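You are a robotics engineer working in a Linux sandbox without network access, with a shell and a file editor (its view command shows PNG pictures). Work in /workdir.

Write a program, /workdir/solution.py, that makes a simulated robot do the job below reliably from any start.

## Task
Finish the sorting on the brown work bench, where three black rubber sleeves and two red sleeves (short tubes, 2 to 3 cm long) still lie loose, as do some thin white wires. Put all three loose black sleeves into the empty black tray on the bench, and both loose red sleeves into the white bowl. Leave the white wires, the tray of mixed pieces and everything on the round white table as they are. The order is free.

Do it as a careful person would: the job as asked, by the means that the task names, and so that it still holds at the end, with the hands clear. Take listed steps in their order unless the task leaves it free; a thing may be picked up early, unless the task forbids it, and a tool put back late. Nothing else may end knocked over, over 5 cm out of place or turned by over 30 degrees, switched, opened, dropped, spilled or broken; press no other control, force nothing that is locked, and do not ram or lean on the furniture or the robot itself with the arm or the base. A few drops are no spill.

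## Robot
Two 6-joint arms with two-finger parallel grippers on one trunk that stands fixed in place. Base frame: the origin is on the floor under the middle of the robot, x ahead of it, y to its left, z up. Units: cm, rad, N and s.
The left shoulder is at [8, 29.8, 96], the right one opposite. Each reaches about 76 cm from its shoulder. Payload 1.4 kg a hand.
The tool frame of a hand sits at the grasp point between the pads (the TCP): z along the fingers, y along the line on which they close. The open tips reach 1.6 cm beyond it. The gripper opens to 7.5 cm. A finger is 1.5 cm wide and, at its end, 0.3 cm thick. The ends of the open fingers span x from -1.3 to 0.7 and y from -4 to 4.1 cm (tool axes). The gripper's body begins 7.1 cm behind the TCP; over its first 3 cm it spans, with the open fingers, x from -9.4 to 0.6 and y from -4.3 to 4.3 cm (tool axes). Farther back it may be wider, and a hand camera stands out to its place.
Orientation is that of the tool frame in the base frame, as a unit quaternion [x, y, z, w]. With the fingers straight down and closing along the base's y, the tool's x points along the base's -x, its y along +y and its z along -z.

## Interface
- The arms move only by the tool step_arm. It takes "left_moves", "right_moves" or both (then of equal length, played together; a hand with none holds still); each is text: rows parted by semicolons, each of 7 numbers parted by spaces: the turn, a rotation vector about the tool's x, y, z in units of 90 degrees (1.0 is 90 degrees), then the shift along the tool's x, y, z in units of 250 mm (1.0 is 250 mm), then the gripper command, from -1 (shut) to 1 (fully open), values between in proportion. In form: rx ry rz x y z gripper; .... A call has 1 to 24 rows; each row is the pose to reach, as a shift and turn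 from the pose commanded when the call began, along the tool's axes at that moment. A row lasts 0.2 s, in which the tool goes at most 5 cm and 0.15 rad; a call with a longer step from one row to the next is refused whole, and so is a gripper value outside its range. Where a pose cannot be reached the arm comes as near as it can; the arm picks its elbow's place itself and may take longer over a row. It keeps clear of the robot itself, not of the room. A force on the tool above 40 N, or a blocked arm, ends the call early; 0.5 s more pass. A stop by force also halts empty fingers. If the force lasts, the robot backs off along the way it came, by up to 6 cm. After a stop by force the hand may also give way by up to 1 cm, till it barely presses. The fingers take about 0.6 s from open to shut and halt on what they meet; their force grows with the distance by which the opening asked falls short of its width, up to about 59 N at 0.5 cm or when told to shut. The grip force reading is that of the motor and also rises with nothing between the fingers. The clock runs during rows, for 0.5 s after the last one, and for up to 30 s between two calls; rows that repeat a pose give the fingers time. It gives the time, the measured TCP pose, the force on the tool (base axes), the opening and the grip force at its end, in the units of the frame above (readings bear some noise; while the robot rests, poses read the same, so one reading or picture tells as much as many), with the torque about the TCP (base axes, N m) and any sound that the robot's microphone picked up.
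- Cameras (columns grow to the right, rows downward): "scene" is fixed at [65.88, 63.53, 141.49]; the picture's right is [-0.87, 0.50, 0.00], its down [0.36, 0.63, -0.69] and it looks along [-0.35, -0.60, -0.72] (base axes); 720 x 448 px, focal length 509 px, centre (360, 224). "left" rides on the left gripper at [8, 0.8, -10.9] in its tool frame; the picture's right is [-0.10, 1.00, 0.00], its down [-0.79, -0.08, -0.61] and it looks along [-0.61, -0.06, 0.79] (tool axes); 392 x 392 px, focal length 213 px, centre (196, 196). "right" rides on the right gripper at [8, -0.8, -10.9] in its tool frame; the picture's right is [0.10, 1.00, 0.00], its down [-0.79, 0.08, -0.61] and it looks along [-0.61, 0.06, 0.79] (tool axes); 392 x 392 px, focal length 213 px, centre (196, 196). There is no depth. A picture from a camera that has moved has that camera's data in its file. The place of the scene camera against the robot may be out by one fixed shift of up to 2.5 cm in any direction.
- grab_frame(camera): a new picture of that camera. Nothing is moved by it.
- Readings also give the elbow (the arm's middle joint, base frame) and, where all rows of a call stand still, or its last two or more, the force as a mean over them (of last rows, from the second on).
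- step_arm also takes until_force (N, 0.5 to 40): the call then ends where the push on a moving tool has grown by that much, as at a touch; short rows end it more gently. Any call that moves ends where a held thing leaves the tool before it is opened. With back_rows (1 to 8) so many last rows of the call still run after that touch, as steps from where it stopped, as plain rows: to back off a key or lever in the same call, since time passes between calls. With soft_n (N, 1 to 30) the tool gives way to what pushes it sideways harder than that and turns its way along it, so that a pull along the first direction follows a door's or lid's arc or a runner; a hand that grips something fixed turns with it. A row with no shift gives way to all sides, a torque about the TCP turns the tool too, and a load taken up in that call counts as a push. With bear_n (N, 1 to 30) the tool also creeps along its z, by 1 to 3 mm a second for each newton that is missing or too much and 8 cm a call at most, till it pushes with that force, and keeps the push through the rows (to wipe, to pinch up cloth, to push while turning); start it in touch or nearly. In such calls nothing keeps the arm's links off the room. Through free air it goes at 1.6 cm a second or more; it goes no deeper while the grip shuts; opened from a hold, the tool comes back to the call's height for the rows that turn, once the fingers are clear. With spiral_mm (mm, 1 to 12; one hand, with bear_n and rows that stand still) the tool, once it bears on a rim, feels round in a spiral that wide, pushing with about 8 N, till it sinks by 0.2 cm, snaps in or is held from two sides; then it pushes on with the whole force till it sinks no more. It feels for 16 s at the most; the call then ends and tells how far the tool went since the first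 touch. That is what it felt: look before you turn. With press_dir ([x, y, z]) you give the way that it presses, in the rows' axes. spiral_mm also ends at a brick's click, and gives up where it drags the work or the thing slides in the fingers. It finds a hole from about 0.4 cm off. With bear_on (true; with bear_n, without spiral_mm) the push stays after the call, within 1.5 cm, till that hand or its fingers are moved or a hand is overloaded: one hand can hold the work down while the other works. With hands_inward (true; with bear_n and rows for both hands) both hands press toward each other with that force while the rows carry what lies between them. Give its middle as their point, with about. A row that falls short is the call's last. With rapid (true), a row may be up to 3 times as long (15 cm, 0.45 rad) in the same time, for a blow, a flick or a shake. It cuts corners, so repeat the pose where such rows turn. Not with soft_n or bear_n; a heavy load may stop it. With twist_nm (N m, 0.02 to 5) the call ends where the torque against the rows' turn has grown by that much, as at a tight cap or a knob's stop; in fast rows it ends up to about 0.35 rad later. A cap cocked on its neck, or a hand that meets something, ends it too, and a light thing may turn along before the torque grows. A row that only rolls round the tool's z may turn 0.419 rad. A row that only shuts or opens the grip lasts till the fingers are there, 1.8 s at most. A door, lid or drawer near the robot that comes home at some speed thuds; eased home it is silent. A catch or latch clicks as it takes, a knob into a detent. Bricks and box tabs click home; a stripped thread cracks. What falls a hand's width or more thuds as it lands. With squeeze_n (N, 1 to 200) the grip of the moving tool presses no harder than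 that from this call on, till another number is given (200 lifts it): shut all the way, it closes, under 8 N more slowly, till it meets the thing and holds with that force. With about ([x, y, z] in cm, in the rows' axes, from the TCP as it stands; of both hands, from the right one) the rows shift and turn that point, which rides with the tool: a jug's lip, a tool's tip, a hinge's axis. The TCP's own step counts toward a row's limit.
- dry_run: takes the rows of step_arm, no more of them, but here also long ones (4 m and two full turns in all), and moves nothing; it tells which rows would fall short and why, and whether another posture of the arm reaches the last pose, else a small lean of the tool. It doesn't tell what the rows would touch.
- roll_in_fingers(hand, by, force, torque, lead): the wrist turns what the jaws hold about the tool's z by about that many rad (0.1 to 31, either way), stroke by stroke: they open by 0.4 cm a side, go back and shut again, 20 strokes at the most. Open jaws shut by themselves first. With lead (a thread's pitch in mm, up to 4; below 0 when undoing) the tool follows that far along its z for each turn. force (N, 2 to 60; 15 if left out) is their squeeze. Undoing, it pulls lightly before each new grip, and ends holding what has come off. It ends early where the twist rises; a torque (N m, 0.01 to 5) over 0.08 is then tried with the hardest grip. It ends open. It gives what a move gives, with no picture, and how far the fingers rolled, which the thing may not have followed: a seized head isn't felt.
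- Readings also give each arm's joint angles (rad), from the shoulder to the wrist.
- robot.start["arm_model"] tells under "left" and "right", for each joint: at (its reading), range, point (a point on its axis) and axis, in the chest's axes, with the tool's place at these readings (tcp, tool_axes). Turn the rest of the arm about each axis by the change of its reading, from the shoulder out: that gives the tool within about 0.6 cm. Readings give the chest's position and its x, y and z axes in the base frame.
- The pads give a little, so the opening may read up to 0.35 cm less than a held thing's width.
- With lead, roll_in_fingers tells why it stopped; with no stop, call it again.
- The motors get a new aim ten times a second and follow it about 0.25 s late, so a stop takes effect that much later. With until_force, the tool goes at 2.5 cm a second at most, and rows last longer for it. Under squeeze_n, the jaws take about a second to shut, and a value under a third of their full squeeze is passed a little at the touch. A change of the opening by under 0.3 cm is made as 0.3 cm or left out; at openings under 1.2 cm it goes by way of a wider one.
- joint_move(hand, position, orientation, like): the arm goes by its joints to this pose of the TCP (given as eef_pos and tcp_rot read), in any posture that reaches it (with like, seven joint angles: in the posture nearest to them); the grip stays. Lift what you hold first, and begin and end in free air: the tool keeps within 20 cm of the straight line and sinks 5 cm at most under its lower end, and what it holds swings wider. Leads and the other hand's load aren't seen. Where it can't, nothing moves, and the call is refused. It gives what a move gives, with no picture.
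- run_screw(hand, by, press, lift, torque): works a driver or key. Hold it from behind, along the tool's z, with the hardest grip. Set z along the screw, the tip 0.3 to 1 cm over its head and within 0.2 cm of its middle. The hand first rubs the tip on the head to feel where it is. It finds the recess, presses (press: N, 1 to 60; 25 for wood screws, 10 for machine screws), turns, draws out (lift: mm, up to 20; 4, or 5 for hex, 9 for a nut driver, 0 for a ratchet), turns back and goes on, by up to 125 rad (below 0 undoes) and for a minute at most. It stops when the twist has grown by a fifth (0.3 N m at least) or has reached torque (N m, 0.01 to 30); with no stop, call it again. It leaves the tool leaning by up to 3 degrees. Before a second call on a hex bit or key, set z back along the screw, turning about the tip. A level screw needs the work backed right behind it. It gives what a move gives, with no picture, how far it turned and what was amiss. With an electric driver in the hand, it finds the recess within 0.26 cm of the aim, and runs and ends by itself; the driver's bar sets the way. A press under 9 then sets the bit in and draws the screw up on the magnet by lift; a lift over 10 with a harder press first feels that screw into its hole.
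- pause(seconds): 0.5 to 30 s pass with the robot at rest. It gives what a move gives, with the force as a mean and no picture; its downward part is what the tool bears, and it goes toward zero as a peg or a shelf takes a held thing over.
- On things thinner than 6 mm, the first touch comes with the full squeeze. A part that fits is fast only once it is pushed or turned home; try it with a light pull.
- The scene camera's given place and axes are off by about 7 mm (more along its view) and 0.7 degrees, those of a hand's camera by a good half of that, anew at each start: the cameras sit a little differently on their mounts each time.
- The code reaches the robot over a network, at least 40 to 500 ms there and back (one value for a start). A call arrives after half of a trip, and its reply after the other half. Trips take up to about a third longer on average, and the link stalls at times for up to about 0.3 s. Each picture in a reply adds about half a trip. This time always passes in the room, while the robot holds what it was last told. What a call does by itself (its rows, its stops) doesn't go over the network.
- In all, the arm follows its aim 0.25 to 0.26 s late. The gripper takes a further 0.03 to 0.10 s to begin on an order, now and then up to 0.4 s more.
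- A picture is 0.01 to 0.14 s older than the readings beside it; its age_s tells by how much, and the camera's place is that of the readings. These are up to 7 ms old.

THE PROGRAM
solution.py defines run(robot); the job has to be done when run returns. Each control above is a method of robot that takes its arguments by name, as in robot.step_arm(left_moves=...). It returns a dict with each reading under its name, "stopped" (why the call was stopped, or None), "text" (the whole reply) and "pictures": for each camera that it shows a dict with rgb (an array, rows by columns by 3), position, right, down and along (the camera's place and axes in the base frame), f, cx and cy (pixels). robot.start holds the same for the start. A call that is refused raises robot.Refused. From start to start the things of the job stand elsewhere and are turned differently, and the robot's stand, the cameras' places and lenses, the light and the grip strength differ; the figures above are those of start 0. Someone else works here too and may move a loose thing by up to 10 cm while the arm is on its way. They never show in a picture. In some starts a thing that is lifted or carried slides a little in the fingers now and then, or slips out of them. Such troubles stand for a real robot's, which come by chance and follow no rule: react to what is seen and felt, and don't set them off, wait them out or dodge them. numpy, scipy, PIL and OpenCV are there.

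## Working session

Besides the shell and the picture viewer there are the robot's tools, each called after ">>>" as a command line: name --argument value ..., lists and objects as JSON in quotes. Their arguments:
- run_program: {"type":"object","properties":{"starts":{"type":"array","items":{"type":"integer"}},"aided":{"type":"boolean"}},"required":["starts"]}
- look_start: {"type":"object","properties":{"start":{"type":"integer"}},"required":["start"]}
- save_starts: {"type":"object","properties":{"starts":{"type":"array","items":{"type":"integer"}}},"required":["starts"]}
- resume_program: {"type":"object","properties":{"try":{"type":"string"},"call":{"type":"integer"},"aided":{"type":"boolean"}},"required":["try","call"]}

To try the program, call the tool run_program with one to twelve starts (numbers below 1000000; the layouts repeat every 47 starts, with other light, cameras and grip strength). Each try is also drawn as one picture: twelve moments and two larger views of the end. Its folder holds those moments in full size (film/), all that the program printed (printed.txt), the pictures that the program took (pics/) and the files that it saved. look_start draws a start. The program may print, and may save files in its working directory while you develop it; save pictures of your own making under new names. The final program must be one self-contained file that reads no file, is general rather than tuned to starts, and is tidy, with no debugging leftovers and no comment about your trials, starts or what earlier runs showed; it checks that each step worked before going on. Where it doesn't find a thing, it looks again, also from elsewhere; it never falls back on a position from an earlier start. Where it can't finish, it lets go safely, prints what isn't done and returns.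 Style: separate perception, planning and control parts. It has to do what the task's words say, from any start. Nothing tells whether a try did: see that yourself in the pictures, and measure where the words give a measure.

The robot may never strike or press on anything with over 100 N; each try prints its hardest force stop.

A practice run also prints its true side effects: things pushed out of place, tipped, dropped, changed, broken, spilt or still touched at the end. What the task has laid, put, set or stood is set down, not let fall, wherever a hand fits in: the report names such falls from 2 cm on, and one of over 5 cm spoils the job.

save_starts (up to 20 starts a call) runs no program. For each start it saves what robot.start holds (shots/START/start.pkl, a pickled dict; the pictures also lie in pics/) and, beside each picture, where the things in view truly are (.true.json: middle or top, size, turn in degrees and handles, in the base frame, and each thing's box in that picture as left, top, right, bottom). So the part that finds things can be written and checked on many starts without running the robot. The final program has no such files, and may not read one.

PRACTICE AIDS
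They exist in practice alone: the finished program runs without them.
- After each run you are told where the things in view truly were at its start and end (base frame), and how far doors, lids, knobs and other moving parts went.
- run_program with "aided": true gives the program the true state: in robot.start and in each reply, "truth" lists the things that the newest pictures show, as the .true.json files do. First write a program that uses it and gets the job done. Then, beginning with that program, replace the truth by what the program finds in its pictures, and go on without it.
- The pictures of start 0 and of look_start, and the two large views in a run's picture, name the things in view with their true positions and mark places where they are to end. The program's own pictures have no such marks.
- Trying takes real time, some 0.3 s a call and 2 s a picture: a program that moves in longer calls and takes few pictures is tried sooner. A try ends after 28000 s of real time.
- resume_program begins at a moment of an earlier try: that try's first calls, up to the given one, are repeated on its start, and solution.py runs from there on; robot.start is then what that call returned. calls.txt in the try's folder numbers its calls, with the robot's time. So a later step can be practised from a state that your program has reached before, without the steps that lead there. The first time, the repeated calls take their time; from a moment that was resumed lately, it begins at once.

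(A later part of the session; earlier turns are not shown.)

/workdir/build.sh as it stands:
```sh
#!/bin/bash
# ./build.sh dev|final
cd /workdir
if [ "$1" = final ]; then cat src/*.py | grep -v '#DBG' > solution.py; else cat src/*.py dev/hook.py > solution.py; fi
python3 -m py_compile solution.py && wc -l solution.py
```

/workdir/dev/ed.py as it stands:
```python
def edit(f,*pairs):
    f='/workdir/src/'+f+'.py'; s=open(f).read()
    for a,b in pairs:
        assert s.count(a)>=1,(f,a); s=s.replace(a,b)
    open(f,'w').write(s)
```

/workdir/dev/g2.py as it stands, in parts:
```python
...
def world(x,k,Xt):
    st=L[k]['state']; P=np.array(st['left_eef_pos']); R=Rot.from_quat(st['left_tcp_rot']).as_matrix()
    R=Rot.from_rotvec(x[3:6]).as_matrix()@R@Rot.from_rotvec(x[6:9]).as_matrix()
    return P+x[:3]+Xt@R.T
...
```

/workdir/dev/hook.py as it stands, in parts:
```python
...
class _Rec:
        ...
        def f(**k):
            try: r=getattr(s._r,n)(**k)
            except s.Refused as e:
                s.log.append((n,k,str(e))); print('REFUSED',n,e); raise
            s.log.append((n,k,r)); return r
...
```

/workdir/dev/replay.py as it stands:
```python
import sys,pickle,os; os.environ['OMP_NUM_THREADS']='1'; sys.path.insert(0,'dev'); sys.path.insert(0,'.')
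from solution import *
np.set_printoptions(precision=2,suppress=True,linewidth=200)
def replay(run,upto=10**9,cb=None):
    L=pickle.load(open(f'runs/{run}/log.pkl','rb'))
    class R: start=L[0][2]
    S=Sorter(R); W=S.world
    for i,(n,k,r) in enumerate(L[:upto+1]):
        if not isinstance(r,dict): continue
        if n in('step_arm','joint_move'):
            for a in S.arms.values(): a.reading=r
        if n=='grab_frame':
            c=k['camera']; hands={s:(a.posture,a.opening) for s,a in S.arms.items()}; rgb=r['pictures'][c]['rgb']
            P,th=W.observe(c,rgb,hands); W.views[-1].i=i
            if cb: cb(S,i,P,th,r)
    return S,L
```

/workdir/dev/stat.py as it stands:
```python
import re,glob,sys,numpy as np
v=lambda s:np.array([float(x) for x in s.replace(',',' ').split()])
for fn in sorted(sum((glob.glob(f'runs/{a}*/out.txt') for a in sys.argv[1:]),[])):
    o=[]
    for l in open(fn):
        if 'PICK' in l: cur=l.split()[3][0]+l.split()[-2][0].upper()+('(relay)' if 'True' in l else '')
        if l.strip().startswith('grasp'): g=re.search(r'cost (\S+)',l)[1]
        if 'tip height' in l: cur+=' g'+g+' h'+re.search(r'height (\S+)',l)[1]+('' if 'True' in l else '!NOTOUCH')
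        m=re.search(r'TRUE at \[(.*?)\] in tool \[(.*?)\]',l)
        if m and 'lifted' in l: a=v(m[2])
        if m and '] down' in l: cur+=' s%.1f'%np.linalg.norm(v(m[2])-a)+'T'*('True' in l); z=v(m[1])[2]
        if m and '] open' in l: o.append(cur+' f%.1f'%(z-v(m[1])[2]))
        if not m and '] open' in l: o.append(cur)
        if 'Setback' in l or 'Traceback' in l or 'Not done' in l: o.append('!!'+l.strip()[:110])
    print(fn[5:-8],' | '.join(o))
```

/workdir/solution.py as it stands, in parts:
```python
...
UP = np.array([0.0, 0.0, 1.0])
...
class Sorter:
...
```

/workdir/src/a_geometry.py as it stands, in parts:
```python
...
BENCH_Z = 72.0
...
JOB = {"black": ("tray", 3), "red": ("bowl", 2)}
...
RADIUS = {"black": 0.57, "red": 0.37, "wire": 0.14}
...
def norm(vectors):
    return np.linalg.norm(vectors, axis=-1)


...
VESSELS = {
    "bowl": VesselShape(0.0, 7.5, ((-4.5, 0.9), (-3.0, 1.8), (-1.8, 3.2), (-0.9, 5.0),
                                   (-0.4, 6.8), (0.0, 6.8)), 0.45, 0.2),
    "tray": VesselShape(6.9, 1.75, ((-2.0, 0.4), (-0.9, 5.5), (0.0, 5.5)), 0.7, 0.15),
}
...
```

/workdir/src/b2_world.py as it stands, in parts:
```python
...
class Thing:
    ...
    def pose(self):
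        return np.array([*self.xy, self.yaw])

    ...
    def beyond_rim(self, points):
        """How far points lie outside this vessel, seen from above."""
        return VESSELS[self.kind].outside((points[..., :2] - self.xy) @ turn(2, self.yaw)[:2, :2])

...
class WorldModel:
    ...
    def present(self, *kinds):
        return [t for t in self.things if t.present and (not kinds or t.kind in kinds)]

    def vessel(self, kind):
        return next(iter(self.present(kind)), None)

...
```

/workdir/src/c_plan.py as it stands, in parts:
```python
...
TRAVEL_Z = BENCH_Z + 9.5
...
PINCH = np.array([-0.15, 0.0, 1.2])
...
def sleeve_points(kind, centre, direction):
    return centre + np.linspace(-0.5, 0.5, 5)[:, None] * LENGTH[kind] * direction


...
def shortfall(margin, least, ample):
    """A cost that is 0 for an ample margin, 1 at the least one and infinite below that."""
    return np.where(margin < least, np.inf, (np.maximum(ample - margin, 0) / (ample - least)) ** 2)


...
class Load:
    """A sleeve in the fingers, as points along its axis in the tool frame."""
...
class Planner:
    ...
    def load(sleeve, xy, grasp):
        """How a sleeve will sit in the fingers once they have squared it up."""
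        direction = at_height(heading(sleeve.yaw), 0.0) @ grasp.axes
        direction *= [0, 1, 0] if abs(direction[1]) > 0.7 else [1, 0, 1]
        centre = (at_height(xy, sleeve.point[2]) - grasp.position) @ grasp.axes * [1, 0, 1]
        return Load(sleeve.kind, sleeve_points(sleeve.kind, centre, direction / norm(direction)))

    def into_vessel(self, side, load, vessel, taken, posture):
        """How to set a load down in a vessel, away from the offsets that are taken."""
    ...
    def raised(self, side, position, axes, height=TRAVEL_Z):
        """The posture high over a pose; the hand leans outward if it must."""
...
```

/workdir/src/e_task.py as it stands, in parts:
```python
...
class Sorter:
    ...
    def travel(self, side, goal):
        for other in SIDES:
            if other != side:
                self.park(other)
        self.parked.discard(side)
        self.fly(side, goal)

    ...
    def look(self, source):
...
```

```bash
cd /workdir && python3 - <<'E'
import pickle,numpy as np
np.set_printoptions(precision=2,suppress=True,linewidth=200)
R=pickle.load(open('dev/vess.pkl','rb'))
for r in R:
    if r[2]!='scene' and r[7]<16: print(r[0][4:],r[1:4],np.array(r[4:]))
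E
grep -n "touch" runs/023_start160/out.txt; echo; grep -hE "look (left|right).*(bo|tr)\[[^]]*\]\*" runs/02[0-3]*/out.txt -H | cut -c1-150
```

```text
start141 (12, 'left', 'bowl') [ 0.05  0.03 26.37 11.37  0.82  2.  ]
start141 (30, 'right', 'tray') [ 0.27  0.11 29.29  3.36  0.88  6.  ]
start141 (59, 'right', 'tray') [ 0.12  0.1  15.48 13.71  0.86  8.  ]
start141 (70, 'right', 'tray') [ 0.1   0.3  14.52 12.99  0.83  8.  ]
start141 (97, 'right', 'tray') [ 0.37  0.23 12.54 11.98  0.64 10.  ]
start141 (111, 'right', 'tray') [ 0.29  0.29 11.39 12.1   0.71  1.  ]
start141 (141, 'right', 'tray') [ 0.32  0.21 12.66 11.76  0.7   2.  ]
start141 (152, 'right', 'tray') [ 0.25  0.22 11.68 11.83  0.66  2.  ]
start141 (179, 'left', 'bowl') [ 0.42  0.21 13.37 11.49  0.88  8.  ]
start141 (190, 'left', 'bowl') [ 0.12  0.21 13.14 10.67  0.82  8.  ]
start141 (216, 'left', 'bowl') [ 0.36  0.23 13.46  9.76  0.78  8.  ]
start141 (228, 'left', 'bowl') [ 0.14  0.23 11.82  9.92  0.88  8.  ]
start141 (235, 'left', 'tray') [ 0.15  0.15 28.63  6.9   0.68  4.  ]
start141 (242, 'right', 'tray') [ 0.33  0.14 29.37  7.03  0.93  4.  ]
start143 (62, 'right', 'tray') [ 0.24  0.29 17.19 10.95  0.79  5.  ]
start143 (73, 'right', 'tray') [ 0.14  0.22 15.94 10.71  0.73  5.  ]
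start143 (114, 'right', 'tray') [ 0.4   0.22 12.44 14.36  0.83  6.  ]
start143 (180, 'left', 'bowl') [ 0.26  0.17 10.75 13.33  0.91  8.  ]
start143 (191, 'left', 'bowl') [ 0.17  0.17  9.21 13.41  0.87  8.  ]
start143 (217, 'left', 'bowl') [ 0.2   0.18 11.41 11.84  0.91  8.  ]
start143 (228, 'left', 'bowl') [ 0.23  0.16 12.67 11.37  0.79  9.  ]
start145 (12, 'left', 'bowl') [ 0.49  0.35 26.17 13.47  0.64  2.  ]
start145 (18, 'left', 'bowl') [ 0.19  0.08 23.48  6.73  0.61  4.  ]
start145 (27, 'right', 'bowl') [ 0.04  0.28 25.66  7.89  0.95  5.  ]
start145 (33, 'right', 'bowl') [ 0.14  0.17 26.05 11.66  0.79  7.  ]
start145 (58, 'right', 'tray') [ 0.31  0.17 13.95 12.19  0.69  5.  ]
start145 (69, 'right', 'tray') [ 0.33  0.21 12.44 12.48  0.66  5.  ]
start145 (99, 'right', 'tray') [ 0.11  0.16 10.9  14.85  0.82  6.  ]
start145 (110, 'right', 'tray') [ 0.19  0.3   9.39 15.06  0.82  6.  ]
start145 (177, 'left', 'bowl') [ 0.33  0.18 12.77 10.6   0.88 10.  ]
start145 (188, 'left', 'bowl') [ 0.06  0.17 12.26  9.93  0.82 10.  ]
start145 (214, 'left', 'bowl') [ 0.28  0.18 11.62 10.3   0.78 10.  ]
start145 (225, 'left', 'bowl') [ 0.14  0.17 10.4  10.32  0.79 10.  ]
start145 (229, 'left', 'bowl') [ 0.15  0.16 25.67  4.51  1.   10.  ]
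start145 (232, 'left', 'bowl') [ 0.24  0.16 25.92  2.13  0.89 11.  ]
start147 (14, 'left', 'bowl') [ 0.46  0.44 27.58  9.36  0.8   1.  ]
start147 (59, 'right', 'tray') [ 0.18  0.19 14.51 12.53  0.77  6.  ]
start147 (70, 'right', 'tray') [ 0.06  0.16 13.35 12.68  0.68  6.  ]
start147 (108, 'right', 'tray') [ 0.77  0.12 10.4  15.31  0.82  7.  ]
start147 (133, 'right', 'tray') [ 0.33  0.13 11.94 15.38  0.91  7.  ]
start147 (144, 'right', 'tray') [ 0.27  0.12 10.33 15.68  0.86  7.  ]
start147 (178, 'left', 'bowl') [ 0.03  0.13 13.38 11.22  0.88  7.  ]
start147 (189, 'left', 'bowl') [ 0.24  0.14 11.75 11.48  0.82  7.  ]
start147 (214, 'left', 'bowl') [ 0.53  0.15 11.93 11.05  0.82  7.  ]
start147 (225, 'left', 'bowl') [ 0.26  0.17 11.12 10.67  0.86  7.  ]
start149 (11, 'left', 'bowl') [ 0.43  0.44 27.86 12.83  1.    2.  ]
start149 (29, 'right', 'tray') [ 0.08  0.32 29.93 13.24  0.89  6.  ]
start149 (59, 'right', 'tray') [ 0.29  0.24 14.03 15.74  0.89  7.  ]
start149 (71, 'right', 'tray') [ 0.32  0.31 12.7  15.53  0.86  7.  ]
start149 (97, 'right', 'tray') [ 0.13  0.19 14.1  13.92  0.68  7.  ]
start149 (109, 'right', 'tray') [ 0.16  0.34 14.64 13.59  0.65  8.  ]
start149 (137, 'left', 'bowl') [ 0.3   0.07 10.75 13.52  0.91  6.  ]
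start149 (147, 'left', 'bowl') [ 0.26  0.09  9.46 13.3   0.89  6.  ]
start149 (174, 'left', 'bowl') [ 0.17  0.16  9.46 11.97  0.79  6.  ]
start149 (187, 'left', 'bowl') [ 0.04  0.15  7.75 12.3   0.89  6.  ]
start149 (215, 'right', 'tray') [ 0.49  0.34 15.72 13.37  0.82 10.  ]
start149 (226, 'right', 'tray') [ 0.41  0.35 15.34 13.32  0.8  10.  ]
start151 (231, 'left', 'bowl') [ 0.13  0.13  6.15 13.93  1.    9.  ]
start151 (241, 'left', 'bowl') [ 0.36  0.14  5.32 13.86  1.    9.  ]
start153 (14, 'left', 'bowl') [ 0.24  0.38 22.9   9.7   0.79  4.  ]
start153 (100, 'left', 'bowl') [ 0.29  0.26 13.35 11.85  0.89  7.  ]
start153 (110, 'left', 'bowl') [ 0.27  0.24 11.78 12.36  0.82  7.  ]
start153 (152, 'right', 'tray') [ 0.55  0.24  8.25 15.71  0.75  6.  ]
start153 (222, 'left', 'bowl') [ 0.18  0.19 14.92 11.66  0.82 10.  ]
start153 (233, 'left', 'bowl') [ 0.34  0.18 13.88 11.83  0.79 10.  ]
start155 (61, 'right', 'tray') [ 0.32  0.19 11.78 15.52  0.84  6.  ]
start155 (74, 'right', 'tray') [ 0.28  0.04  9.3  14.75  0.71  6.  ]
start155 (114, 'right', 'tray') [ 0.09  0.04  9.95 14.7   0.67  7.  ]
start155 (140, 'right', 'tray') [ 0.51  0.02 10.38 15.    0.71  7.  ]
start155 (153, 'right', 'tray') [ 0.02  0.02  8.75 14.88  0.91  7.  ]
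start155 (182, 'left', 'bowl') [ 1.09  0.12  5.92 12.09  0.82  5.  ]
start155 (193, 'left', 'bowl') [ 0.14  0.12  4.47 11.97  1.    5.  ]
start155 (221, 'left', 'bowl') [ 0.24  0.08  6.93 13.4   1.    5.  ]
start155 (232, 'left', 'bowl') [ 0.3   0.09  5.38 13.64  0.93  5.  ]
start157 (11, 'left', 'bowl') [ 0.56  0.46 24.48 12.53  0.64  2.  ]
start157 (175, 'left', 'bowl') [ 0.48  0.04 10.23 13.18  0.92  6.  ]
start157 (186, 'left', 'bowl') [ 0.22  0.05  8.51 13.55  0.88  6.  ]
start157 (220, 'left', 'bowl') [ 0.28  0.08 11.24 12.77  0.92  6.  ]
start157 (231, 'left', 'bowl') [ 0.16  0.06  9.51 12.94  0.87  6.  ]
start157 (237, 'left', 'bowl') [ 0.2   0.06 27.32  9.12  0.71  7.  ]
start159 (63, 'left', 'bowl') [ 0.44  0.12  7.85 12.46  0.86  7.  ]
start159 (74, 'left', 'bowl') [ 0.12  0.12  5.91 13.02  0.91  7.  ]
start159 (101, 'left', 'bowl') [ 0.46  0.09  9.22 13.64  0.94  7.  ]
start159 (112, 'left', 'bowl') [ 0.17  0.1   7.55 14.04  0.89  7.  ]
start162 (103, 'right', 'tray') [ 0.63  0.48  9.07 15.2   0.66  5.  ]
start162 (113, 'right', 'tray') [ 0.63  0.48  9.85 13.71  0.58  5.  ]
start162 (141, 'left', 'bowl') [ 0.4   0.3  13.6  10.13  0.86  5.  ]
start162 (152, 'left', 'bowl') [ 0.26  0.3  12.17 10.67  0.84  5.  ]
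start162 (160, 'left', 'bowl') [ 0.76  0.75 10.76 12.63  0.29  1.  ]
start162 (177, 'left', 'bowl') [ 0.28  0.26 12.8   9.62  0.71  2.  ]
start162 (189, 'left', 'bowl') [ 0.32  0.17 11.33 10.21  0.8   2.  ]
start163 (113, 'right', 'tray') [ 0.26  0.22  9.98 15.36  0.75  5.  ]
start163 (185, 'left', 'bowl') [ 0.45  0.05  8.8  13.38  0.94  7.  ]
start163 (197, 'left', 'bowl') [ 0.24  0.08  7.69 13.48  0.89  7.  ]
start163 (222, 'left', 'bowl') [ 0.34  0.1  10.68 14.68  0.91  7.  ]
start163 (233, 'left', 'bowl') [ 0.1   0.1   9.33 14.75  0.87  7.  ]
start163 (248, 'right', 'tray') [ 0.25  0.22 28.09 15.21  0.71  7.  ]
start142 (61, 'right', 'tray') [ 0.36  0.13 12.94 15.35  0.86  6.  ]
start142 (75, 'right', 'tray') [ 0.2   0.11 11.4  15.23  0.83  6.  ]
start142 (144, 'right', 'tray') [ 0.23  0.09 15.82 12.76  0.8   7.  ]
start142 (156, 'right', 'tray') [ 0.18  0.09 14.12 12.77  0.76  7.  ]
start142 (185, 'left', 'bowl') [ 0.35  0.12  9.64 13.65  1.    8.  ]
start142 (197, 'left', 'bowl') [ 0.28  0.12  7.39 14.28  0.9   8.  ]
start142 (224, 'left', 'bowl') [ 0.31  0.08  8.25 12.03  0.8   9.  ]
start142 (243, 'left', 'bowl') [ 0.09  0.08  6.37 12.62  0.93  9.  ]
start142 (255, 'right', 'tray') [ 0.16  0.11 28.38  6.1   0.77  9.  ]
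start142 (258, 'right', 'tray') [ 0.4   0.13 25.91 14.65  0.48 10.  ]
start144 (91, 'right', 'tray') [ 0.22  0.26 14.99 13.74  0.82  6.  ]
start144 (103, 'right', 'tray') [ 0.21  0.18 14.42 13.26  0.82  6.  ]
start144 (132, 'right', 'tray') [ 0.32  0.13 14.34 15.58  0.84  6.  ]
start144 (143, 'right', 'tray') [ 0.3   0.09 13.25 15.02  0.82  6.  ]
start144 (171, 'right', 'bowl') [ 0.41  0.28 13.87 11.08  0.87  2.  ]
start144 (182, 'right', 'bowl') [ 0.21  0.26 12.48 11.47  0.81  2.  ]
start144 (208, 'right', 'tray') [ 0.27  0.05 17.33 10.13  0.8   7.  ]
start144 (219, 'right', 'tray') [ 0.21  0.04 16.01 10.43  0.77  7.  ]
start144 (246, 'right', 'bowl') [ 0.18  0.19 15.02  9.67  0.78  3.  ]
start144 (257, 'right', 'bowl') [ 0.19  0.19 14.56  9.72  0.77  3.  ]
start146 (26, 'right', 'tray') [ 0.22  0.18 25.81 13.01  0.59  4.  ]
start146 (30, 'right', 'bowl') [ 0.13  0.16 26.84 12.64  0.93  3.  ]
start146 (59, 'right', 'tray') [ 0.11  0.11 16.8  12.96  0.79  6.  ]
start146 (69, 'right', 'tray') [ 0.07  0.09 16.12 13.06  0.75  6.  ]
start146 (97, 'right', 'tray') [ 0.1   0.1  17.11 12.56  0.79  7.  ]
start146 (108, 'right', 'tray') [ 0.14  0.07 16.05 13.73  0.73  7.  ]
start146 (141, 'right', 'tray') [ 0.06  0.04 17.97 10.2   0.8   7.  ]
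start146 (152, 'right', 'tray') [ 0.09  0.04 16.81 10.15  0.72  8.  ]
start146 (179, 'right', 'bowl') [ 0.54  0.03 10.61 13.96  0.93  5.  ]
start146 (191, 'right', 'bowl') [ 0.03  0.03  8.97 14.34  0.86  5.  ]
start146 (221, 'right', 'bowl') [ 0.15  0.03 11.87 11.82  0.89  5.  ]
start146 (234, 'right', 'bowl') [ 0.14  0.03 10.23 11.47  0.89  5.  ]
start148 (15, 'left', 'bowl') [ 0.32  0.32 27.46 14.94  0.64  3.  ]
start148 (159, 'left', 'bowl') [ 0.4   0.27 14.01 12.04  0.88  6.  ]
start148 (170, 'left', 'bowl') [ 0.27  0.27 13.24 11.26  0.82  6.  ]
start148 (205, 'left', 'bowl') [ 0.31  0.21 13.19 10.63  0.86  6.  ]
start148 (216, 'left', 'bowl') [ 0.4   0.21 10.57 11.62  0.88  6.  ]
start150 (28, 'right', 'bowl') [ 0.22  0.24 21.57 15.72  0.88  5.  ]
start150 (61, 'right', 'tray') [ 0.13  0.14 14.06 14.53  0.88  6.  ]
start150 (72, 'right', 'tray') [ 0.18  0.22 12.67 14.45  0.82  6.  ]
start150 (100, 'right', 'tray') [ 0.19  0.19 13.12 14.75  0.8   7.  ]
start150 (112, 'right', 'tray') [ 0.19  0.19 11.66 15.03  0.81  7.  ]
start150 (140, 'right', 'tray') [ 0.19  0.14 13.08 14.36  0.62  7.  ]
start150 (151, 'right', 'tray') [ 0.12  0.08 11.33 14.58  0.64  7.  ]
start150 (180, 'left', 'bowl') [ 0.15  0.16  8.8  13.23  0.93  6.  ]
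start150 (192, 'left', 'bowl') [ 0.27  0.17  7.45 13.36  0.89  6.  ]
start150 (220, 'left', 'bowl') [ 0.38  0.15  6.88 11.95  0.82  7.  ]
start150 (232, 'left', 'bowl') [ 0.35  0.16  4.79 11.9   0.93  7.  ]
start150 (236, 'left', 'bowl') [ 0.15  0.14 27.78 15.9   0.66  7.  ]
start152 (72, 'right', 'tray') [ 0.84  0.06  6.11 15.36  0.85  8.  ]
start152 (183, 'left', 'bowl') [ 0.48  0.13 13.84 11.3   0.88  7.  ]
start152 (194, 'left', 'bowl') [ 0.12  0.13 12.44 11.73  0.82  7.  ]
start152 (222, 'left', 'bowl') [ 0.31  0.09 15.33 10.12  0.8   7.  ]
start152 (235, 'left', 'bowl') [ 0.07  0.08 13.86 10.71  0.76  7.  ]
start154 (63, 'left', 'bowl') [ 0.15  0.13  5.72 13.7   1.    7.  ]
start154 (75, 'left', 'bowl') [ 0.35  0.13  4.07 13.75  0.94  7.  ]
start154 (103, 'left', 'bowl') [ 0.15  0.16  5.6  11.71  0.66  7.  ]
start154 (114, 'left', 'bowl') [ 0.41  0.16  5.46 11.5   0.66  7.  ]
start155 (75, 'right', 'tray') [ 0.11  0.23 10.02 15.52  0.76  6.  ]
start155 (189, 'left', 'bowl') [ 0.43  0.19  5.99 11.63  0.77  4.  ]
start155 (201, 'left', 'bowl') [ 0.16  0.17  4.38 11.83  0.95  4.  ]
start155 (228, 'left', 'bowl') [ 0.2   0.13  7.05 13.37  0.96  4.  ]
start155 (240, 'left', 'bowl') [ 0.11  0.13  5.32 13.62  0.92  4.  ]
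start156 (32, 'right', 'bowl') [ 0.23  0.2  27.27 15.43  0.97  5.  ]
start156 (57, 'right', 'tray') [ 0.49  0.12 10.65 14.75  0.82  6.  ]
start156 (68, 'right', 'tray') [ 0.24  0.11  9.67 15.17  0.86  6.  ]
start156 (98, 'right', 'tray') [ 1.14  0.31 13.57 13.01  0.7   7.  ]
start156 (111, 'right', 'tray') [ 1.52  1.52 13.   12.88  0.71  1.  ]
start156 (140, 'right', 'tray') [ 0.83  0.74 10.51 13.47  0.77  3.  ]
start156 (152, 'right', 'tray') [ 0.66  0.74  9.54 13.44  0.77  3.  ]
start156 (219, 'left', 'bowl') [ 0.15  0.14  8.6  14.1   1.    2.  ]
start156 (230, 'left', 'bowl') [ 0.42  0.2   6.29 14.57  0.89  2.  ]
start156 (259, 'left', 'bowl') [ 0.18  0.18  7.19 12.21  0.8   2.  ]
start156 (274, 'left', 'bowl') [ 0.3   0.2   5.09 12.51  0.93  2.  ]
start158 (14, 'left', 'bowl') [ 0.44  0.35 24.71  1.29  0.46  4.  ]
start158 (18, 'left', 'bowl') [ 0.33  0.34 26.21 14.49  0.75  5.  ]
start158 (34, 'right', 'bowl') [ 0.22  0.2  27.38  6.22  0.93  7.  ]
start158 (187, 'left', 'bowl') [ 0.25  0.16 13.53 11.07  0.88  3.  ]
start158 (199, 'left', 'bowl') [ 0.05  0.1  12.94 10.18  0.81  3.  ]
start158 (228, 'left', 'bowl') [ 0.08  0.1  15.59 10.27  0.8   5.  ]
start158 (239, 'left', 'bowl') [ 0.24  0.11 14.29  9.92  0.75  5.  ]
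start158 (242, 'left', 'bowl') [ 0.34  0.14 26.95  5.85  0.93  6.  ]
start158 (245, 'left', 'bowl') [ 0.27  0.13 27.26 10.09  0.61  7.  ]
start160 (226, 'left', 'bowl') [ 1.45  0.26  5.48 12.19  0.75  7.  ]
start160 (234, 'left', 'bowl') [ 0.73  0.25  5.86 11.91  0.7   7.  ]
start160 (237, 'left', 'bowl') [ 0.23  0.24  4.19 13.59  1.    7.  ]
start160 (242, 'left', 'bowl') [ 0.44  0.23  5.14 12.28  0.8   7.  ]
start160 (247, 'left', 'bowl') [ 0.23  0.23  5.63 12.06  0.68  7.  ]
start160 (311, 'left', 'bowl') [ 0.22  0.18  5.48 12.12  0.77 10.  ]
start160 (323, 'left', 'bowl') [ 0.18  0.18  4.75 12.46  0.7  10.  ]
start162 (72, 'right', 'tray') [ 0.17  0.06  8.42 15.14  0.71  6.  ]
start162 (113, 'right', 'tray') [ 0.37  0.17 10.15 15.41  0.81  7.  ]
start162 (184, 'left', 'bowl') [ 0.17  0.21 13.05 10.84  0.86  7.  ]
start162 (195, 'left', 'bowl') [ 0.15  0.18 11.98 11.02  0.84  7.  ]
start162 (222, 'left', 'bowl') [ 0.14  0.14 12.79  9.99  0.79  7.  ]
start162 (234, 'left', 'bowl') [ 0.27  0.15 13.07  9.9   0.88  7.  ]
start162 (246, 'right', 'tray') [ 0.23  0.5  28.64 15.21  0.41  8.  ]
start119 (22, 'right', 'bowl') [ 0.27  0.21 22.84 10.05  0.54  3.  ]
start119 (28, 'right', 'tray') [ 0.25  0.36 26.21 10.61  0.62  3.  ]
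start119 (34, 'right', 'bowl') [ 0.43  0.31 10.99 14.3   0.85  6.  ]
start119 (53, 'right', 'bowl') [ 0.43  0.42  9.49 15.26  0.75  1.  ]
start119 (56, 'right', 'tray') [ 0.28  0.18 15.5  12.01  0.7   5.  ]
start119 (75, 'right', 'tray') [ 0.36  0.34 15.39 12.39  0.64  1.  ]
start119 (103, 'right', 'tray') [ 0.15  0.11 16.64 10.26  0.8   3.  ]
start119 (114, 'right', 'tray') [ 0.11  0.31 15.19 10.32  0.77  3.  ]
start119 (140, 'right', 'tray') [ 0.09  0.21 14.94 13.4   0.82  3.  ]
start119 (151, 'right', 'tray') [ 0.15  0.21 14.48 11.63  0.77  3.  ]
start119 (154, 'right', 'bowl') [ 0.45  0.38 10.99 11.29  0.3   1.  ]
start119 (159, 'right', 'bowl') [ 0.52  0.48  6.12 11.03  0.29  1.  ]
start119 (177, 'right', 'bowl') [ 0.27  0.28 11.14 12.35  0.91  2.  ]
start119 (188, 'right', 'bowl') [ 0.27  0.21 10.01 12.64  0.88  2.  ]
start119 (191, 'right', 'tray') [ 0.22  0.17 15.9  12.33  0.77  3.  ]
start119 (212, 'right', 'tray') [ 0.06  0.07 15.57 12.17  0.64  1.  ]
start119 (240, 'right', 'tray') [ 0.14  0.14 17.05  6.99  0.7   4.  ]
start119 (251, 'right', 'tray') [ 0.12  0.2  15.65  7.76  0.73  4.  ]
start119 (283, 'right', 'bowl') [ 0.19  0.19 13.75 11.98  0.83  4.  ]
start119 (294, 'right', 'bowl') [ 0.12  0.18 12.83 11.7   0.81  4.  ]
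start119 (308, 'left', 'bowl') [ 0.32  0.2  27.47 15.86  1.    6.  ]
start21 (33, 'right', 'tray') [ 0.29  0.34 28.11 12.78  0.89  3.  ]
start21 (38, 'left', 'bowl') [ 0.16  0.29 16.11 12.5   0.89  4.  ]
start21 (57, 'left', 'bowl') [ 0.38  0.38 14.48 13.54  0.87  1.  ]
start21 (85, 'left', 'bowl') [ 0.49  0.26 13.68 12.2   0.88  2.  ]
start21 (96, 'left', 'bowl') [ 0.17  0.23 11.85 12.49  0.84  2.  ]
start21 (224, 'left', 'bowl') [ 0.11  0.24 16.06 12.36  0.88  2.  ]
start21 (243, 'left', 'bowl') [ 0.31  0.3  15.02 11.69  0.86  1.  ]
start21 (246, 'left', 'bowl') [ 0.11  0.06 15.28 10.87  0.43  1.  ]
start21 (251, 'left', 'bowl') [ 0.26  0.14 12.03 10.16  0.32  2.  ]
start21 (270, 'left', 'bowl') [ 0.28  0.15 13.88  9.36  0.77  2.  ]
start21 (281, 'left', 'bowl') [ 0.14  0.15 12.14  9.96  0.84  2.  ]
start62 (18, 'left', 'bowl') [ 0.25  0.25 21.92 14.43  0.5   2.  ]
start62 (38, 'left', 'bowl') [ 0.25  0.24 13.54 14.    0.93  6.  ]
start62 (57, 'left', 'bowl') [ 0.21  0.16 11.95 14.83  0.9   1.  ]
start62 (60, 'left', 'bowl') [ 0.24  0.15 17.27  7.7   0.46  2.  ]
start62 (65, 'left', 'bowl') [ 0.14  0.15 11.94  5.65  0.39  1.  ]
start62 (83, 'left', 'bowl') [ 0.11  0.12 11.74 12.55  0.89  3.  ]
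start62 (94, 'left', 'bowl') [ 0.13  0.09 10.33 12.79  0.86  3.  ]
start62 (123, 'right', 'tray') [ 0.43  0.2  12.82 14.15  0.79  7.  ]
start62 (135, 'right', 'tray') [ 0.3   0.38 12.01 14.25  0.8   7.  ]
start62 (162, 'right', 'tray') [ 0.5   0.36 13.88 12.99  0.73  8.  ]
start62 (173, 'right', 'tray') [ 0.47  0.37 12.45 12.83  0.66  8.  ]
start62 (200, 'right', 'tray') [ 0.45  0.37 10.82 13.75  0.64  8.  ]
start62 (215, 'right', 'tray') [ 0.51  0.38 11.44 14.63  0.77  8.  ]
start62 (247, 'left', 'bowl') [ 0.24  0.13 11.58 10.84  0.78  5.  ]
start62 (258, 'left', 'bowl') [ 0.16  0.14  9.72 10.85  0.8   5.  ]
start62 (261, 'left', 'bowl') [ 0.27  0.14 27.13 12.18  0.82  6.  ]
start62 (273, 'right', 'bowl') [ 0.08  0.16 27.51  5.48  1.    8.  ]
start63 (50, 'right', 'tray') [ 0.03  0.15 18.48 11.99  0.77  5.  ]
start63 (69, 'right', 'tray') [ 0.1   0.1  17.12 11.91  0.86  1.  ]
start63 (112, 'right', 'tray') [ 0.35  0.14  9.38 15.21  0.91  3.  ]
start63 (198, 'right', 'bowl') [ 0.35  0.22  5.73 12.3   0.84  4.  ]
start63 (209, 'right', 'bowl') [ 0.31  0.22  3.98 12.88  1.    4.  ]
start63 (241, 'left', 'bowl') [ 0.2   0.19  5.61 13.19  1.    5.  ]
start63 (311, 'right', 'tray') [ 0.19  0.85  8.84 13.74  0.66  6.  ]
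start69 (187, 'left', 'bowl') [ 0.66  0.41  9.24 12.64  0.84  5.  ]
start69 (198, 'left', 'bowl') [ 0.48  0.4   7.71 12.96  0.89  5.  ]
start69 (226, 'left', 'bowl') [ 0.68  0.44 10.34 14.36  0.91  5.  ]
start69 (238, 'left', 'bowl') [ 0.37  0.43  8.72 13.99  0.87  5.  ]
start69 (253, 'right', 'tray') [ 0.54  0.4  27.54 14.96  0.77 12.  ]
start75 (38, 'right', 'tray') [ 0.11  0.13 17.3  13.39  0.75  5.  ]
start75 (58, 'right', 'tray') [ 0.2   0.19 15.65 13.76  0.73  1.  ]
start75 (89, 'right', 'tray') [ 0.15  0.15 17.04  9.27  0.82  3.  ]
start75 (101, 'right', 'tray') [ 0.24  0.15 15.6   9.22  0.79  3.  ]
start75 (127, 'right', 'tray') [ 0.23  0.17 15.8  12.12  0.77  3.  ]
start75 (137, 'right', 'tray') [ 0.42  0.17 14.94 11.8   0.8   3.  ]
start75 (176, 'right', 'bowl') [ 0.76  0.17  6.51 14.29  0.89  6.  ]
start75 (202, 'right', 'bowl') [ 0.64  0.17  6.78 12.    0.8   6.  ]
start75 (216, 'right', 'bowl') [ 0.2   0.14  5.31 11.79  0.88  6.  ]
start75 (219, 'right', 'tray') [ 0.23  0.22 12.09 15.45  0.57  4.  ]
start75 (266, 'right', 'tray') [ 0.48  0.19 13.49 14.26  0.79  3.  ]
start75 (278, 'right', 'tray') [ 0.71  0.25 13.6  13.88  0.79  3.  ]
36:   touch right True tip height 0.15 off [-0.09  0.11] r 46
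78:   touch right True tip height 0.07 off [0.01 0.03] r 40
117:   touch right True tip height -0.04 off [0.07 0.2 ] r 56
154:   touch left True tip height 0.11 off [-0.03 -0.06] r 42
188:   touch left True tip height 0.11 off [-0.08  0.07] r 48
247:   touch left True tip height 0.19 off [ 0.23 -0.15] r 53

runs/020_start64/out.txt:  [57 t114] look left re[50.5 26.9] bo[49.9 16.2]*
runs/020_start64/out.txt:  [237 t445] look left re[50.5 26.7] bo[49.9 13. ]*
runs/020_start67/out.txt:  [40 t88] look left bl[51.3 -2.9] bl[55.1 12.9] bo[62.3 27. ]*
runs/020_start67/out.txt:  [45 t94] look left bl[55.2 13. ] bl[51.3 -2.9] bo[62.3 26.9]*
runs/020_start67/out.txt:  [237 t462] look left bl[54.5 24.3] wi[48.9 19. ] bo[65.4 27.7]*
runs/020_start69/out.txt:  [57 t102] look right bl[45.8  1.2] bl[38.3  4.7] tr[56.5 -0.9]*
runs/020_start69/out.txt:  [62 t108] look right tr[56.7 -1.1]* bl[45.8  1.1] bl[38.4  4.6]
runs/020_start69/out.txt:  [159 t241] look right bl[45.9  1. ] bo[67.8 20. ] tr[59.1  0. ]*
runs/020_start69/out.txt:  [162 t246] look right bl[45.8  1.2] tr[59.   0.3]* bl[33.6 -3.2]*
runs/020_start69/out.txt:  [226 t332] look left bo[65.9 20.1]*
runs/020_start69/out.txt:  [229 t336] look left bo[66.6 20.4]*
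runs/020_start69/out.txt:  [240 t349] look left bo[66.6 20.4]*
runs/020_start70/out.txt:  [56 t102] look right bl[ 50.4 -14.5] bl[ 56.9 -11.9] bl[48.1 -7.3] tr[ 67.5 -14. ]*
runs/020_start70/out.txt:  [59 t115] look right bl[ 57.1 -12.2] bl[ 50.5 -14.7] bl[48.3 -7.5] tr[ 67.7 -14. ]*
runs/020_start70/out.txt:  [157 t273] look right bl[ 57. -12.] tr[ 70.1 -13.7]*
runs/020_start72/out.txt:  [58 t119] look right re[51.2  5.6] re[46.6  7.4] bo[57.8 -2.9]*
runs/020_start72/out.txt:  [95 t168] look right bl[ 40.5 -24.3] bl[ 43.7 -34.5] tr[ 56.1 -20.5]*
runs/020_start72/out.txt:  [100 t175] look right bl[ 43.7 -34.5] bl[ 40.5 -24.3] tr[ 56.1 -20.3]*
runs/020_start72/out.txt:  [222 t396] look right re[51.3  5.5] re[46.7  7.3] bo[57.8 -3. ]*
runs/020_start74/out.txt:  [59 t110] look right re[58.8 -0.2] bo[63.6 -9.9]*
runs/020_start74/out.txt:  [62 t115] look right bl[ 49.2 -23.2] tr[ 67.6 -27.7]*
runs/020_start74/out.txt:  [67 t121] look right bl[ 49.2 -23.2] tr[ 67.6 -27.6]*
runs/020_start74/out.txt:  [217 t362] look right tr[ 67.7 -27.3] bo[ 64.2 -10.1]*
runs/020_start75/out.txt:  [17 t39] look left re[ 44.9 -11.5] bl[44.3 -5.5] bl[ 53.7 -40. ] wi[ 52.8 -44.3] wi[49. -9.] tr[ 67.4 -27. ] bo[66.8 -3.3]*
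runs/020_start75/out.txt:  [58 t112] look right bl[ 43.1 -30.4] tr[ 61.8 -27.3]*
runs/020_start75/out.txt:  [63 t118] look right bl[ 43.1 -30.3] tr[ 61.8 -27.2]*
runs/021_start119/out.txt:  [53 t102] look right re[51.3  5.8] re[46.8  7.7] bo[58.  -2.5]*
runs/021_start119/out.txt:  [75 t132] look right bl[ 44.  -34.3] bl[ 40.7 -24.2] tr[ 55.9 -30.7]*
runs/021_start119/out.txt:  [154 t258] look right re[46.5  7.4] re[51.1  5.7] bo[57.7 -2.7]*
runs/021_start21/out.txt:  [57 t115] look left re[38.6 22. ] re[48.4 25.5] wi[86.5 17.1] bo[57.7 27.8]*
runs/021_start21/out.txt:  [243 t438] look left re[48.5 25.6] bo[60.8 28.1]*
runs/021_start21/out.txt:  [246 t444] look left bo[60.5 27.8]* re[48.6 25.4] bl[34.1 26.6]*
runs/021_start62/out.txt:  [57 t115] look left bl[ 33.6 -19.6] bl[ 35.1 -12.4] re[45.8 -1.4] bo[56.3  2.2]*
runs/021_start62/out.txt:  [65 t132] look left bl[ 49.1 -11. ] re[45.9 -1.2] bo[56.3  2.5]*
runs/021_start63/out.txt:  [38 t88] look left bl[46.1 -8.4] bl[44.8  0.2] bo[66.9  1. ]*
runs/021_start63/out.txt:  [43 t94] look left bo[66.9  1. ]* bl[46.1 -8.4] bl[44.8  0.2]
runs/021_start63/out.txt:  [69 t135] look right tr[ 70.7 -17. ]*
runs/021_start63/out.txt:  [311 t559] look right tr[ 69.8 -16.3]*
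runs/021_start69/out.txt:  [103 t184] look right tr[64.6 -4. ]*
runs/021_start75/out.txt:  [58 t107] look right bl[ 43.  -30.3] tr[ 62.6 -29.5]*
runs/021_start75/out.txt:  [238 t404] look right tr[ 64.3 -27.6]* wi[ 63.2 -42.4]*
runs/022_start141/out.txt:  [111 t185] look right re[48.8 38.8] tr[52.6  4.1]*
runs/022_start147/out.txt:  [14 t25] look left re[40.1 19.5] re[39.4 38.8] wi[80.2 30.4] bo[59.4 22.3]* wi[81.5 22.2]*
runs/023_start146/out.txt:  [18 t36] look left wi[80.4 25.4] wi[81.7 17.1] re[33.5 11.2] re[38.7  4.6] bo[61.  -5.5]*
runs/023_start154/out.txt:  [239 t505] look right tr[ 78.4 -15.3]* wi[ 58.4 -30.1]*
runs/023_start154/out.txt:  [242 t509] look right tr[ 78.3 -15.4]* wi[ 58.4 -30.1]*
runs/023_start156/out.txt:  [111 t179] look right tr[ 67.6 -20.6]*
runs/023_start158/out.txt:  [163 t308] look left re[40.4 25.5] bo[54.7 17. ]*
runs/023_start160/out.txt:  [226 t401] look left bo[69.1  4.8]*
runs/023_start160/out.txt:  [234 t426] look left bo[68.5  3.8]*
```

```bash
cd /workdir && python3 - <<'E'
import sys; sys.path.insert(0,'dev')
from ed import edit
edit('e_task',
('''        """Whether a vessel is seen at a place: from here, by the scene camera or from higher up."""
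        def sees(source):
            return any(thing.kind == name for thing in self.look(source))

        if not (sees(side) or sees("scene")):
            position, axes = self.pose(side)
            back = position - 8 * axes[:, 2]
            self.travel(side, self.planner.raised(side, back, axes, TRAVEL_Z + 10))
            if not sees(side):
                return False
        return norm(self.world.vessel(name).xy - xy) < within
''','''        """Whether a vessel is seen at a place.

        A low hand sees a rim obliquely, so the last word lies with the scene camera or, in
        doubt, with a look from higher up.
        """
        def sees(source):
            return any(thing.kind == name for thing in self.look(source))

        def in_place():
            return norm(self.world.vessel(name).xy - xy) < within

        agreed = sees(side) and in_place()
        if sees("scene") or agreed:
            return in_place()
        position, axes = self.pose(side)
        self.travel(side, self.planner.raised(side, position - 8 * axes[:, 2], axes, TRAVEL_Z + 10))
        return sees(side) and in_place()
'''))
edit('c_plan',
('''            return (2.5 * gap + 0.8 * np.minimum(roomy - gap, 2)
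                    + 0.5 * shortfall(leeway, 0.04, 0.25))
''','''            return (2.5 * gap + 2 * np.maximum(gap - 1.5, 0) ** 2 + 0.8 * np.minimum(roomy - gap, 2)
                    + 0.5 * shortfall(leeway, 0.04, 0.25))
'''))
E
./build.sh dev; cat > dev/far.py <<'E'
from replay import *
S,L=replay('023_start154',40); W=S.world
for kind,name,side in(('black','tray','right'),('red','bowl','left')):
    v=W.vessel(name); keep=v.xy
    for o in W.present(*VESSELS):
        if o is not v: o.xy=o.xy+500
    load=Load(kind,sleeve_points(kind,PINCH,np.array([1,0,0]))); base=W.kinematics[side].base[:2]
    for d in(62,66,69,72,74,76,78,80,83):
        out=[]
        for yaw in((0,.4,.78) if name=='tray' else (0,)):
            v.xy=base+[d,0]; v.yaw=yaw; taken=[]; f=[]
            for k in range(JOB[kind][1]):
                r=S.planner.into_vessel(side,load,v,taken,S.arms[side].posture)
                if not r: f.append('--'); continue
                p=r.position+r.axes@PINCH; taken.append(p[:2]-v.xy)
                f.append('%.1f'%(p[2]-BENCH_Z-VESSELS[name].floor-RADIUS[kind]))
            out.append(' '.join(f)+(' c%.0f in%.1f'%(r.cost,-v.beyond_rim(p)) if r else ''))
        print(name,d,' | '.join(out))
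    v.xy=keep
print(W.kinematics['right'].base)
E
python3 dev/far.py
```

```text
1650 solution.py
tray 62 0.6 0.6 0.4 c1 in7.7 | 0.4 0.5 0.4 c1 in5.0 | 0.6 0.4 0.5 c1 in5.1
tray 66 0.7 0.7 0.8 c1 in6.0 | 0.6 0.6 0.8 c1 in5.9 | 0.5 0.5 0.8 c1 in7.8
tray 69 0.9 0.9 1.0 c2 in6.9 | 0.8 0.8 0.8 c2 in5.9 | 0.9 0.7 0.7 c2 in5.1
tray 72 1.0 1.0 1.0 c3 in6.0 | 0.9 1.1 0.9 c4 in6.8 | 1.2 1.2 1.2 c4 in6.0
tray 74 1.9 1.9 1.9 c5 in6.0 | 1.8 1.9 2.3 c6 in6.0 | 1.9 2.2 2.3 c7 in6.0
tray 76 3.1 3.2 3.3 c9 in5.0 | 2.6 2.9 3.0 c9 in5.1 | 3.1 2.9 2.9 c9 in5.0
tray 78 3.5 3.5 3.5 c12 in5.1 | 3.5 3.6 3.7 c14 in4.2 | 3.5 3.5 3.7 c15 in5.0
tray 80 4.6 4.6 4.6 c20 in4.2 | 4.1 4.1 4.7 c20 in4.2 | 4.4 4.7 4.7 c20 in4.1
tray 83 6.1 6.1 6.1 c40 in2.4 | 5.5 5.5 5.9 c37 in3.3 | 5.0 5.0 5.0 c30 in3.2
bowl 62 0.5 0.6 c2 in5.7
bowl 66 0.7 0.6 c3 in6.6
bowl 69 1.1 1.3 c5 in7.5
bowl 72 1.9 2.7 c9 in6.6
bowl 74 3.4 3.6 c13 in5.7
bowl 76 4.0 4.0 c19 in5.7
bowl 78 4.9 4.9 c27 in4.8
bowl 80 5.6 5.6 c37 in3.8
bowl 83 7.1 7.1 c66 in2.7
[  6.01 -30.     0.  ]
```

```bash
cd /workdir && grep -c "last word" src/e_task.py && cat > dev/worker.py <<'E'
import pickle,glob,numpy as np
n=0
for p in sorted(glob.glob('runs/*/log.pkl')):
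    if p[5:8] in('019','020','021'): continue
    try: L=pickle.load(open(p,'rb'))
    except Exception: continue
    if len(L)<150: continue
    n+=1
    for name in('spare tray','cereal bowl'):
        P=[t['centre'][:2] for _,_,r in L if isinstance(r,dict) for t in r.get('truth',[]) if t['name']==name]
        if P and np.linalg.norm(np.subtract(P[0],P[-1]))>3:
            d=lambda q:min(np.hypot(q[0]-6,q[1]-s) for s in(30,-30))
            print(p[5:-8],name,P[0],P[-1],'d %.0f -> %.0f'%(d(P[0]),d(P[-1])))
print(n)
E
timeout 500 python3 dev/worker.py
```

```text
1
012_start5 cereal bowl [61.3, -6.1] [68.7, -5.8] d 60 -> 67
013_start8 cereal bowl [64.8, 11.6] [71.9, 11.2] d 62 -> 69
013_start9 cereal bowl [62.3, 1.6] [59.5, -3.0] d 63 -> 60
018_start21 cereal bowl [63.0, 28.5] [57.0, 28.3] d 57 -> 51
018_start26 cereal bowl [57.2, 11.8] [66.6, 13.6] d 54 -> 63
023_start144 cereal bowl [55.7, -9.5] [58.6, -14.9] d 54 -> 55
023_start156 cereal bowl [61.3, 3.7] [65.7, 7.6] d 61 -> 64
023_start158 cereal bowl [49.9, 13.2] [55.4, 17.0] d 47 -> 51
65
```

```bash
cd /workdir && cat > dev/hook_high.py <<'E'

# ---- dev: let go from higher up
_sd=Sorter.set_down; _extra={'black':[2.5,4.0,5.2],'red':[3.5,5.0]}
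def _high(S,side,release):
    release.position=release.position+_extra[S.load.kind].pop(0)*UP
    _sd(S,side,release)
Sorter.set_down=_high
E
./build.sh dev && cat dev/hook_high.py >> solution.py
```

```text
1650 solution.py
```

>>> run_program --starts '[147]' --aided true

```text
start 147: the program ran to its end; ended at 404 s after 270 calls; force stops 0; side effects: none; picture: runs/024_start147/film.png
truly, at the start (base frame, cm): black sleeve middle [35.2, -4.3, 72.6], turned -1.0 degrees; spare tray middle [63.0, -0.5, 74.7], turned 103.0 degrees; black sleeve middle [41.8, 2.4, 72.6], turned 143.0 degrees; black sleeve middle [36.9, -12.7, 72.6], turned 177.0 degrees; red sleeve middle [39.8, 38.8, 72.4], turned -16.0 degrees; cereal bowl middle [59.8, 22.0, 75.4], turned -154.0 degrees; red sleeve middle [40.4, 19.5, 72.4], turned -76.0 degrees; white wire middle [39.0, 16.7, 72.1], turned 0.0 degrees; white wire middle [43.0, -18.8, 72.1], turned -30.0 degrees; white wire middle [53.0, -16.8, 72.1], turned -90.0 degrees
truly, at the end (base frame, cm): black sleeve middle [61.1, -0.3, 73.0], turned 18.0 degrees; spare tray middle [63.0, -0.5, 74.7], turned 103.0 degrees; black sleeve middle [64.3, 2.3, 73.0], turned 132.0 degrees; black sleeve middle [62.7, -2.3, 73.0], turned -171.0 degrees; red sleeve middle [59.9, 21.9, 73.2], turned -50.0 degrees; cereal bowl middle [59.8, 22.0, 75.4], turned -154.0 degrees; red sleeve middle [61.7, 21.6, 73.2], turned -52.0 degrees; white wire middle [39.0, 16.7, 72.1], turned 0.0 degrees; white wire middle [43.0, -18.8, 72.1], turned -30.0 degrees; white wire middle [53.0, -16.8, 72.1], turned -90.0 degrees
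```

```bash
cd /workdir && ./build.sh dev && python3 dev/stat.py 024; grep -E "\] down|\] open" runs/024_start147/out.txt | cut -c1-120
```

```text
1650 solution.py
024_start147 bR g0.1 h0.25 s0.5 f3.2 | bR g0.1 h0.15 s0.4 f4.7 | bR g0.0 h0.08 s0.5 f6.4 | rL g0.1 h0.06 s0.4 f4.1 | rL g0.1 h0.14 s0.4 f5.7
   [67 t115] down [ 0.09  0.07 -0.22] TRUE at [61.5, -2.5, 76.2] in tool [-0.26  0.16  0.74]
   [68 t117] open TRUE at [62.7, -2.3, 73.0] in tool [ 0.28 -0.34  4.07]
   [107 t169] down [-0.22 -0.15 -0.48] TRUE at [59.5, 1.1, 77.7] in tool [-0.55 -0.2   0.76]
   [108 t171] open TRUE at [61.1, -0.3, 73.0] in tool [ 0.59 -2.58  5.18]
   [149 t225] down [ 0.12  0.09 -0.18] TRUE at [64.1, 2.3, 79.3] in tool [-0.51  0.2   0.59]
   [150 t227] open TRUE at [64.4, 2.3, 72.9] in tool [ 0.33 -2.56  5.58]
   [191 t285] down [ 0.07 -0.05 -0.07] TRUE at [59.7, 22.0, 77.3] in tool [-0.08 -0.01  1.01]
   [192 t287] open TRUE at [59.9, 21.9, 73.2] in tool [ 0.64 -0.76  4.64]
   [246 t361] down [-0.04  0.   -0.09] TRUE at [61.5, 21.7, 78.9] in tool [-0.43 -0.2   1.02]
   [247 t363] open TRUE at [59.9, 21.9, 73.2] in tool [ 2.34 -2.62  5.26]
```

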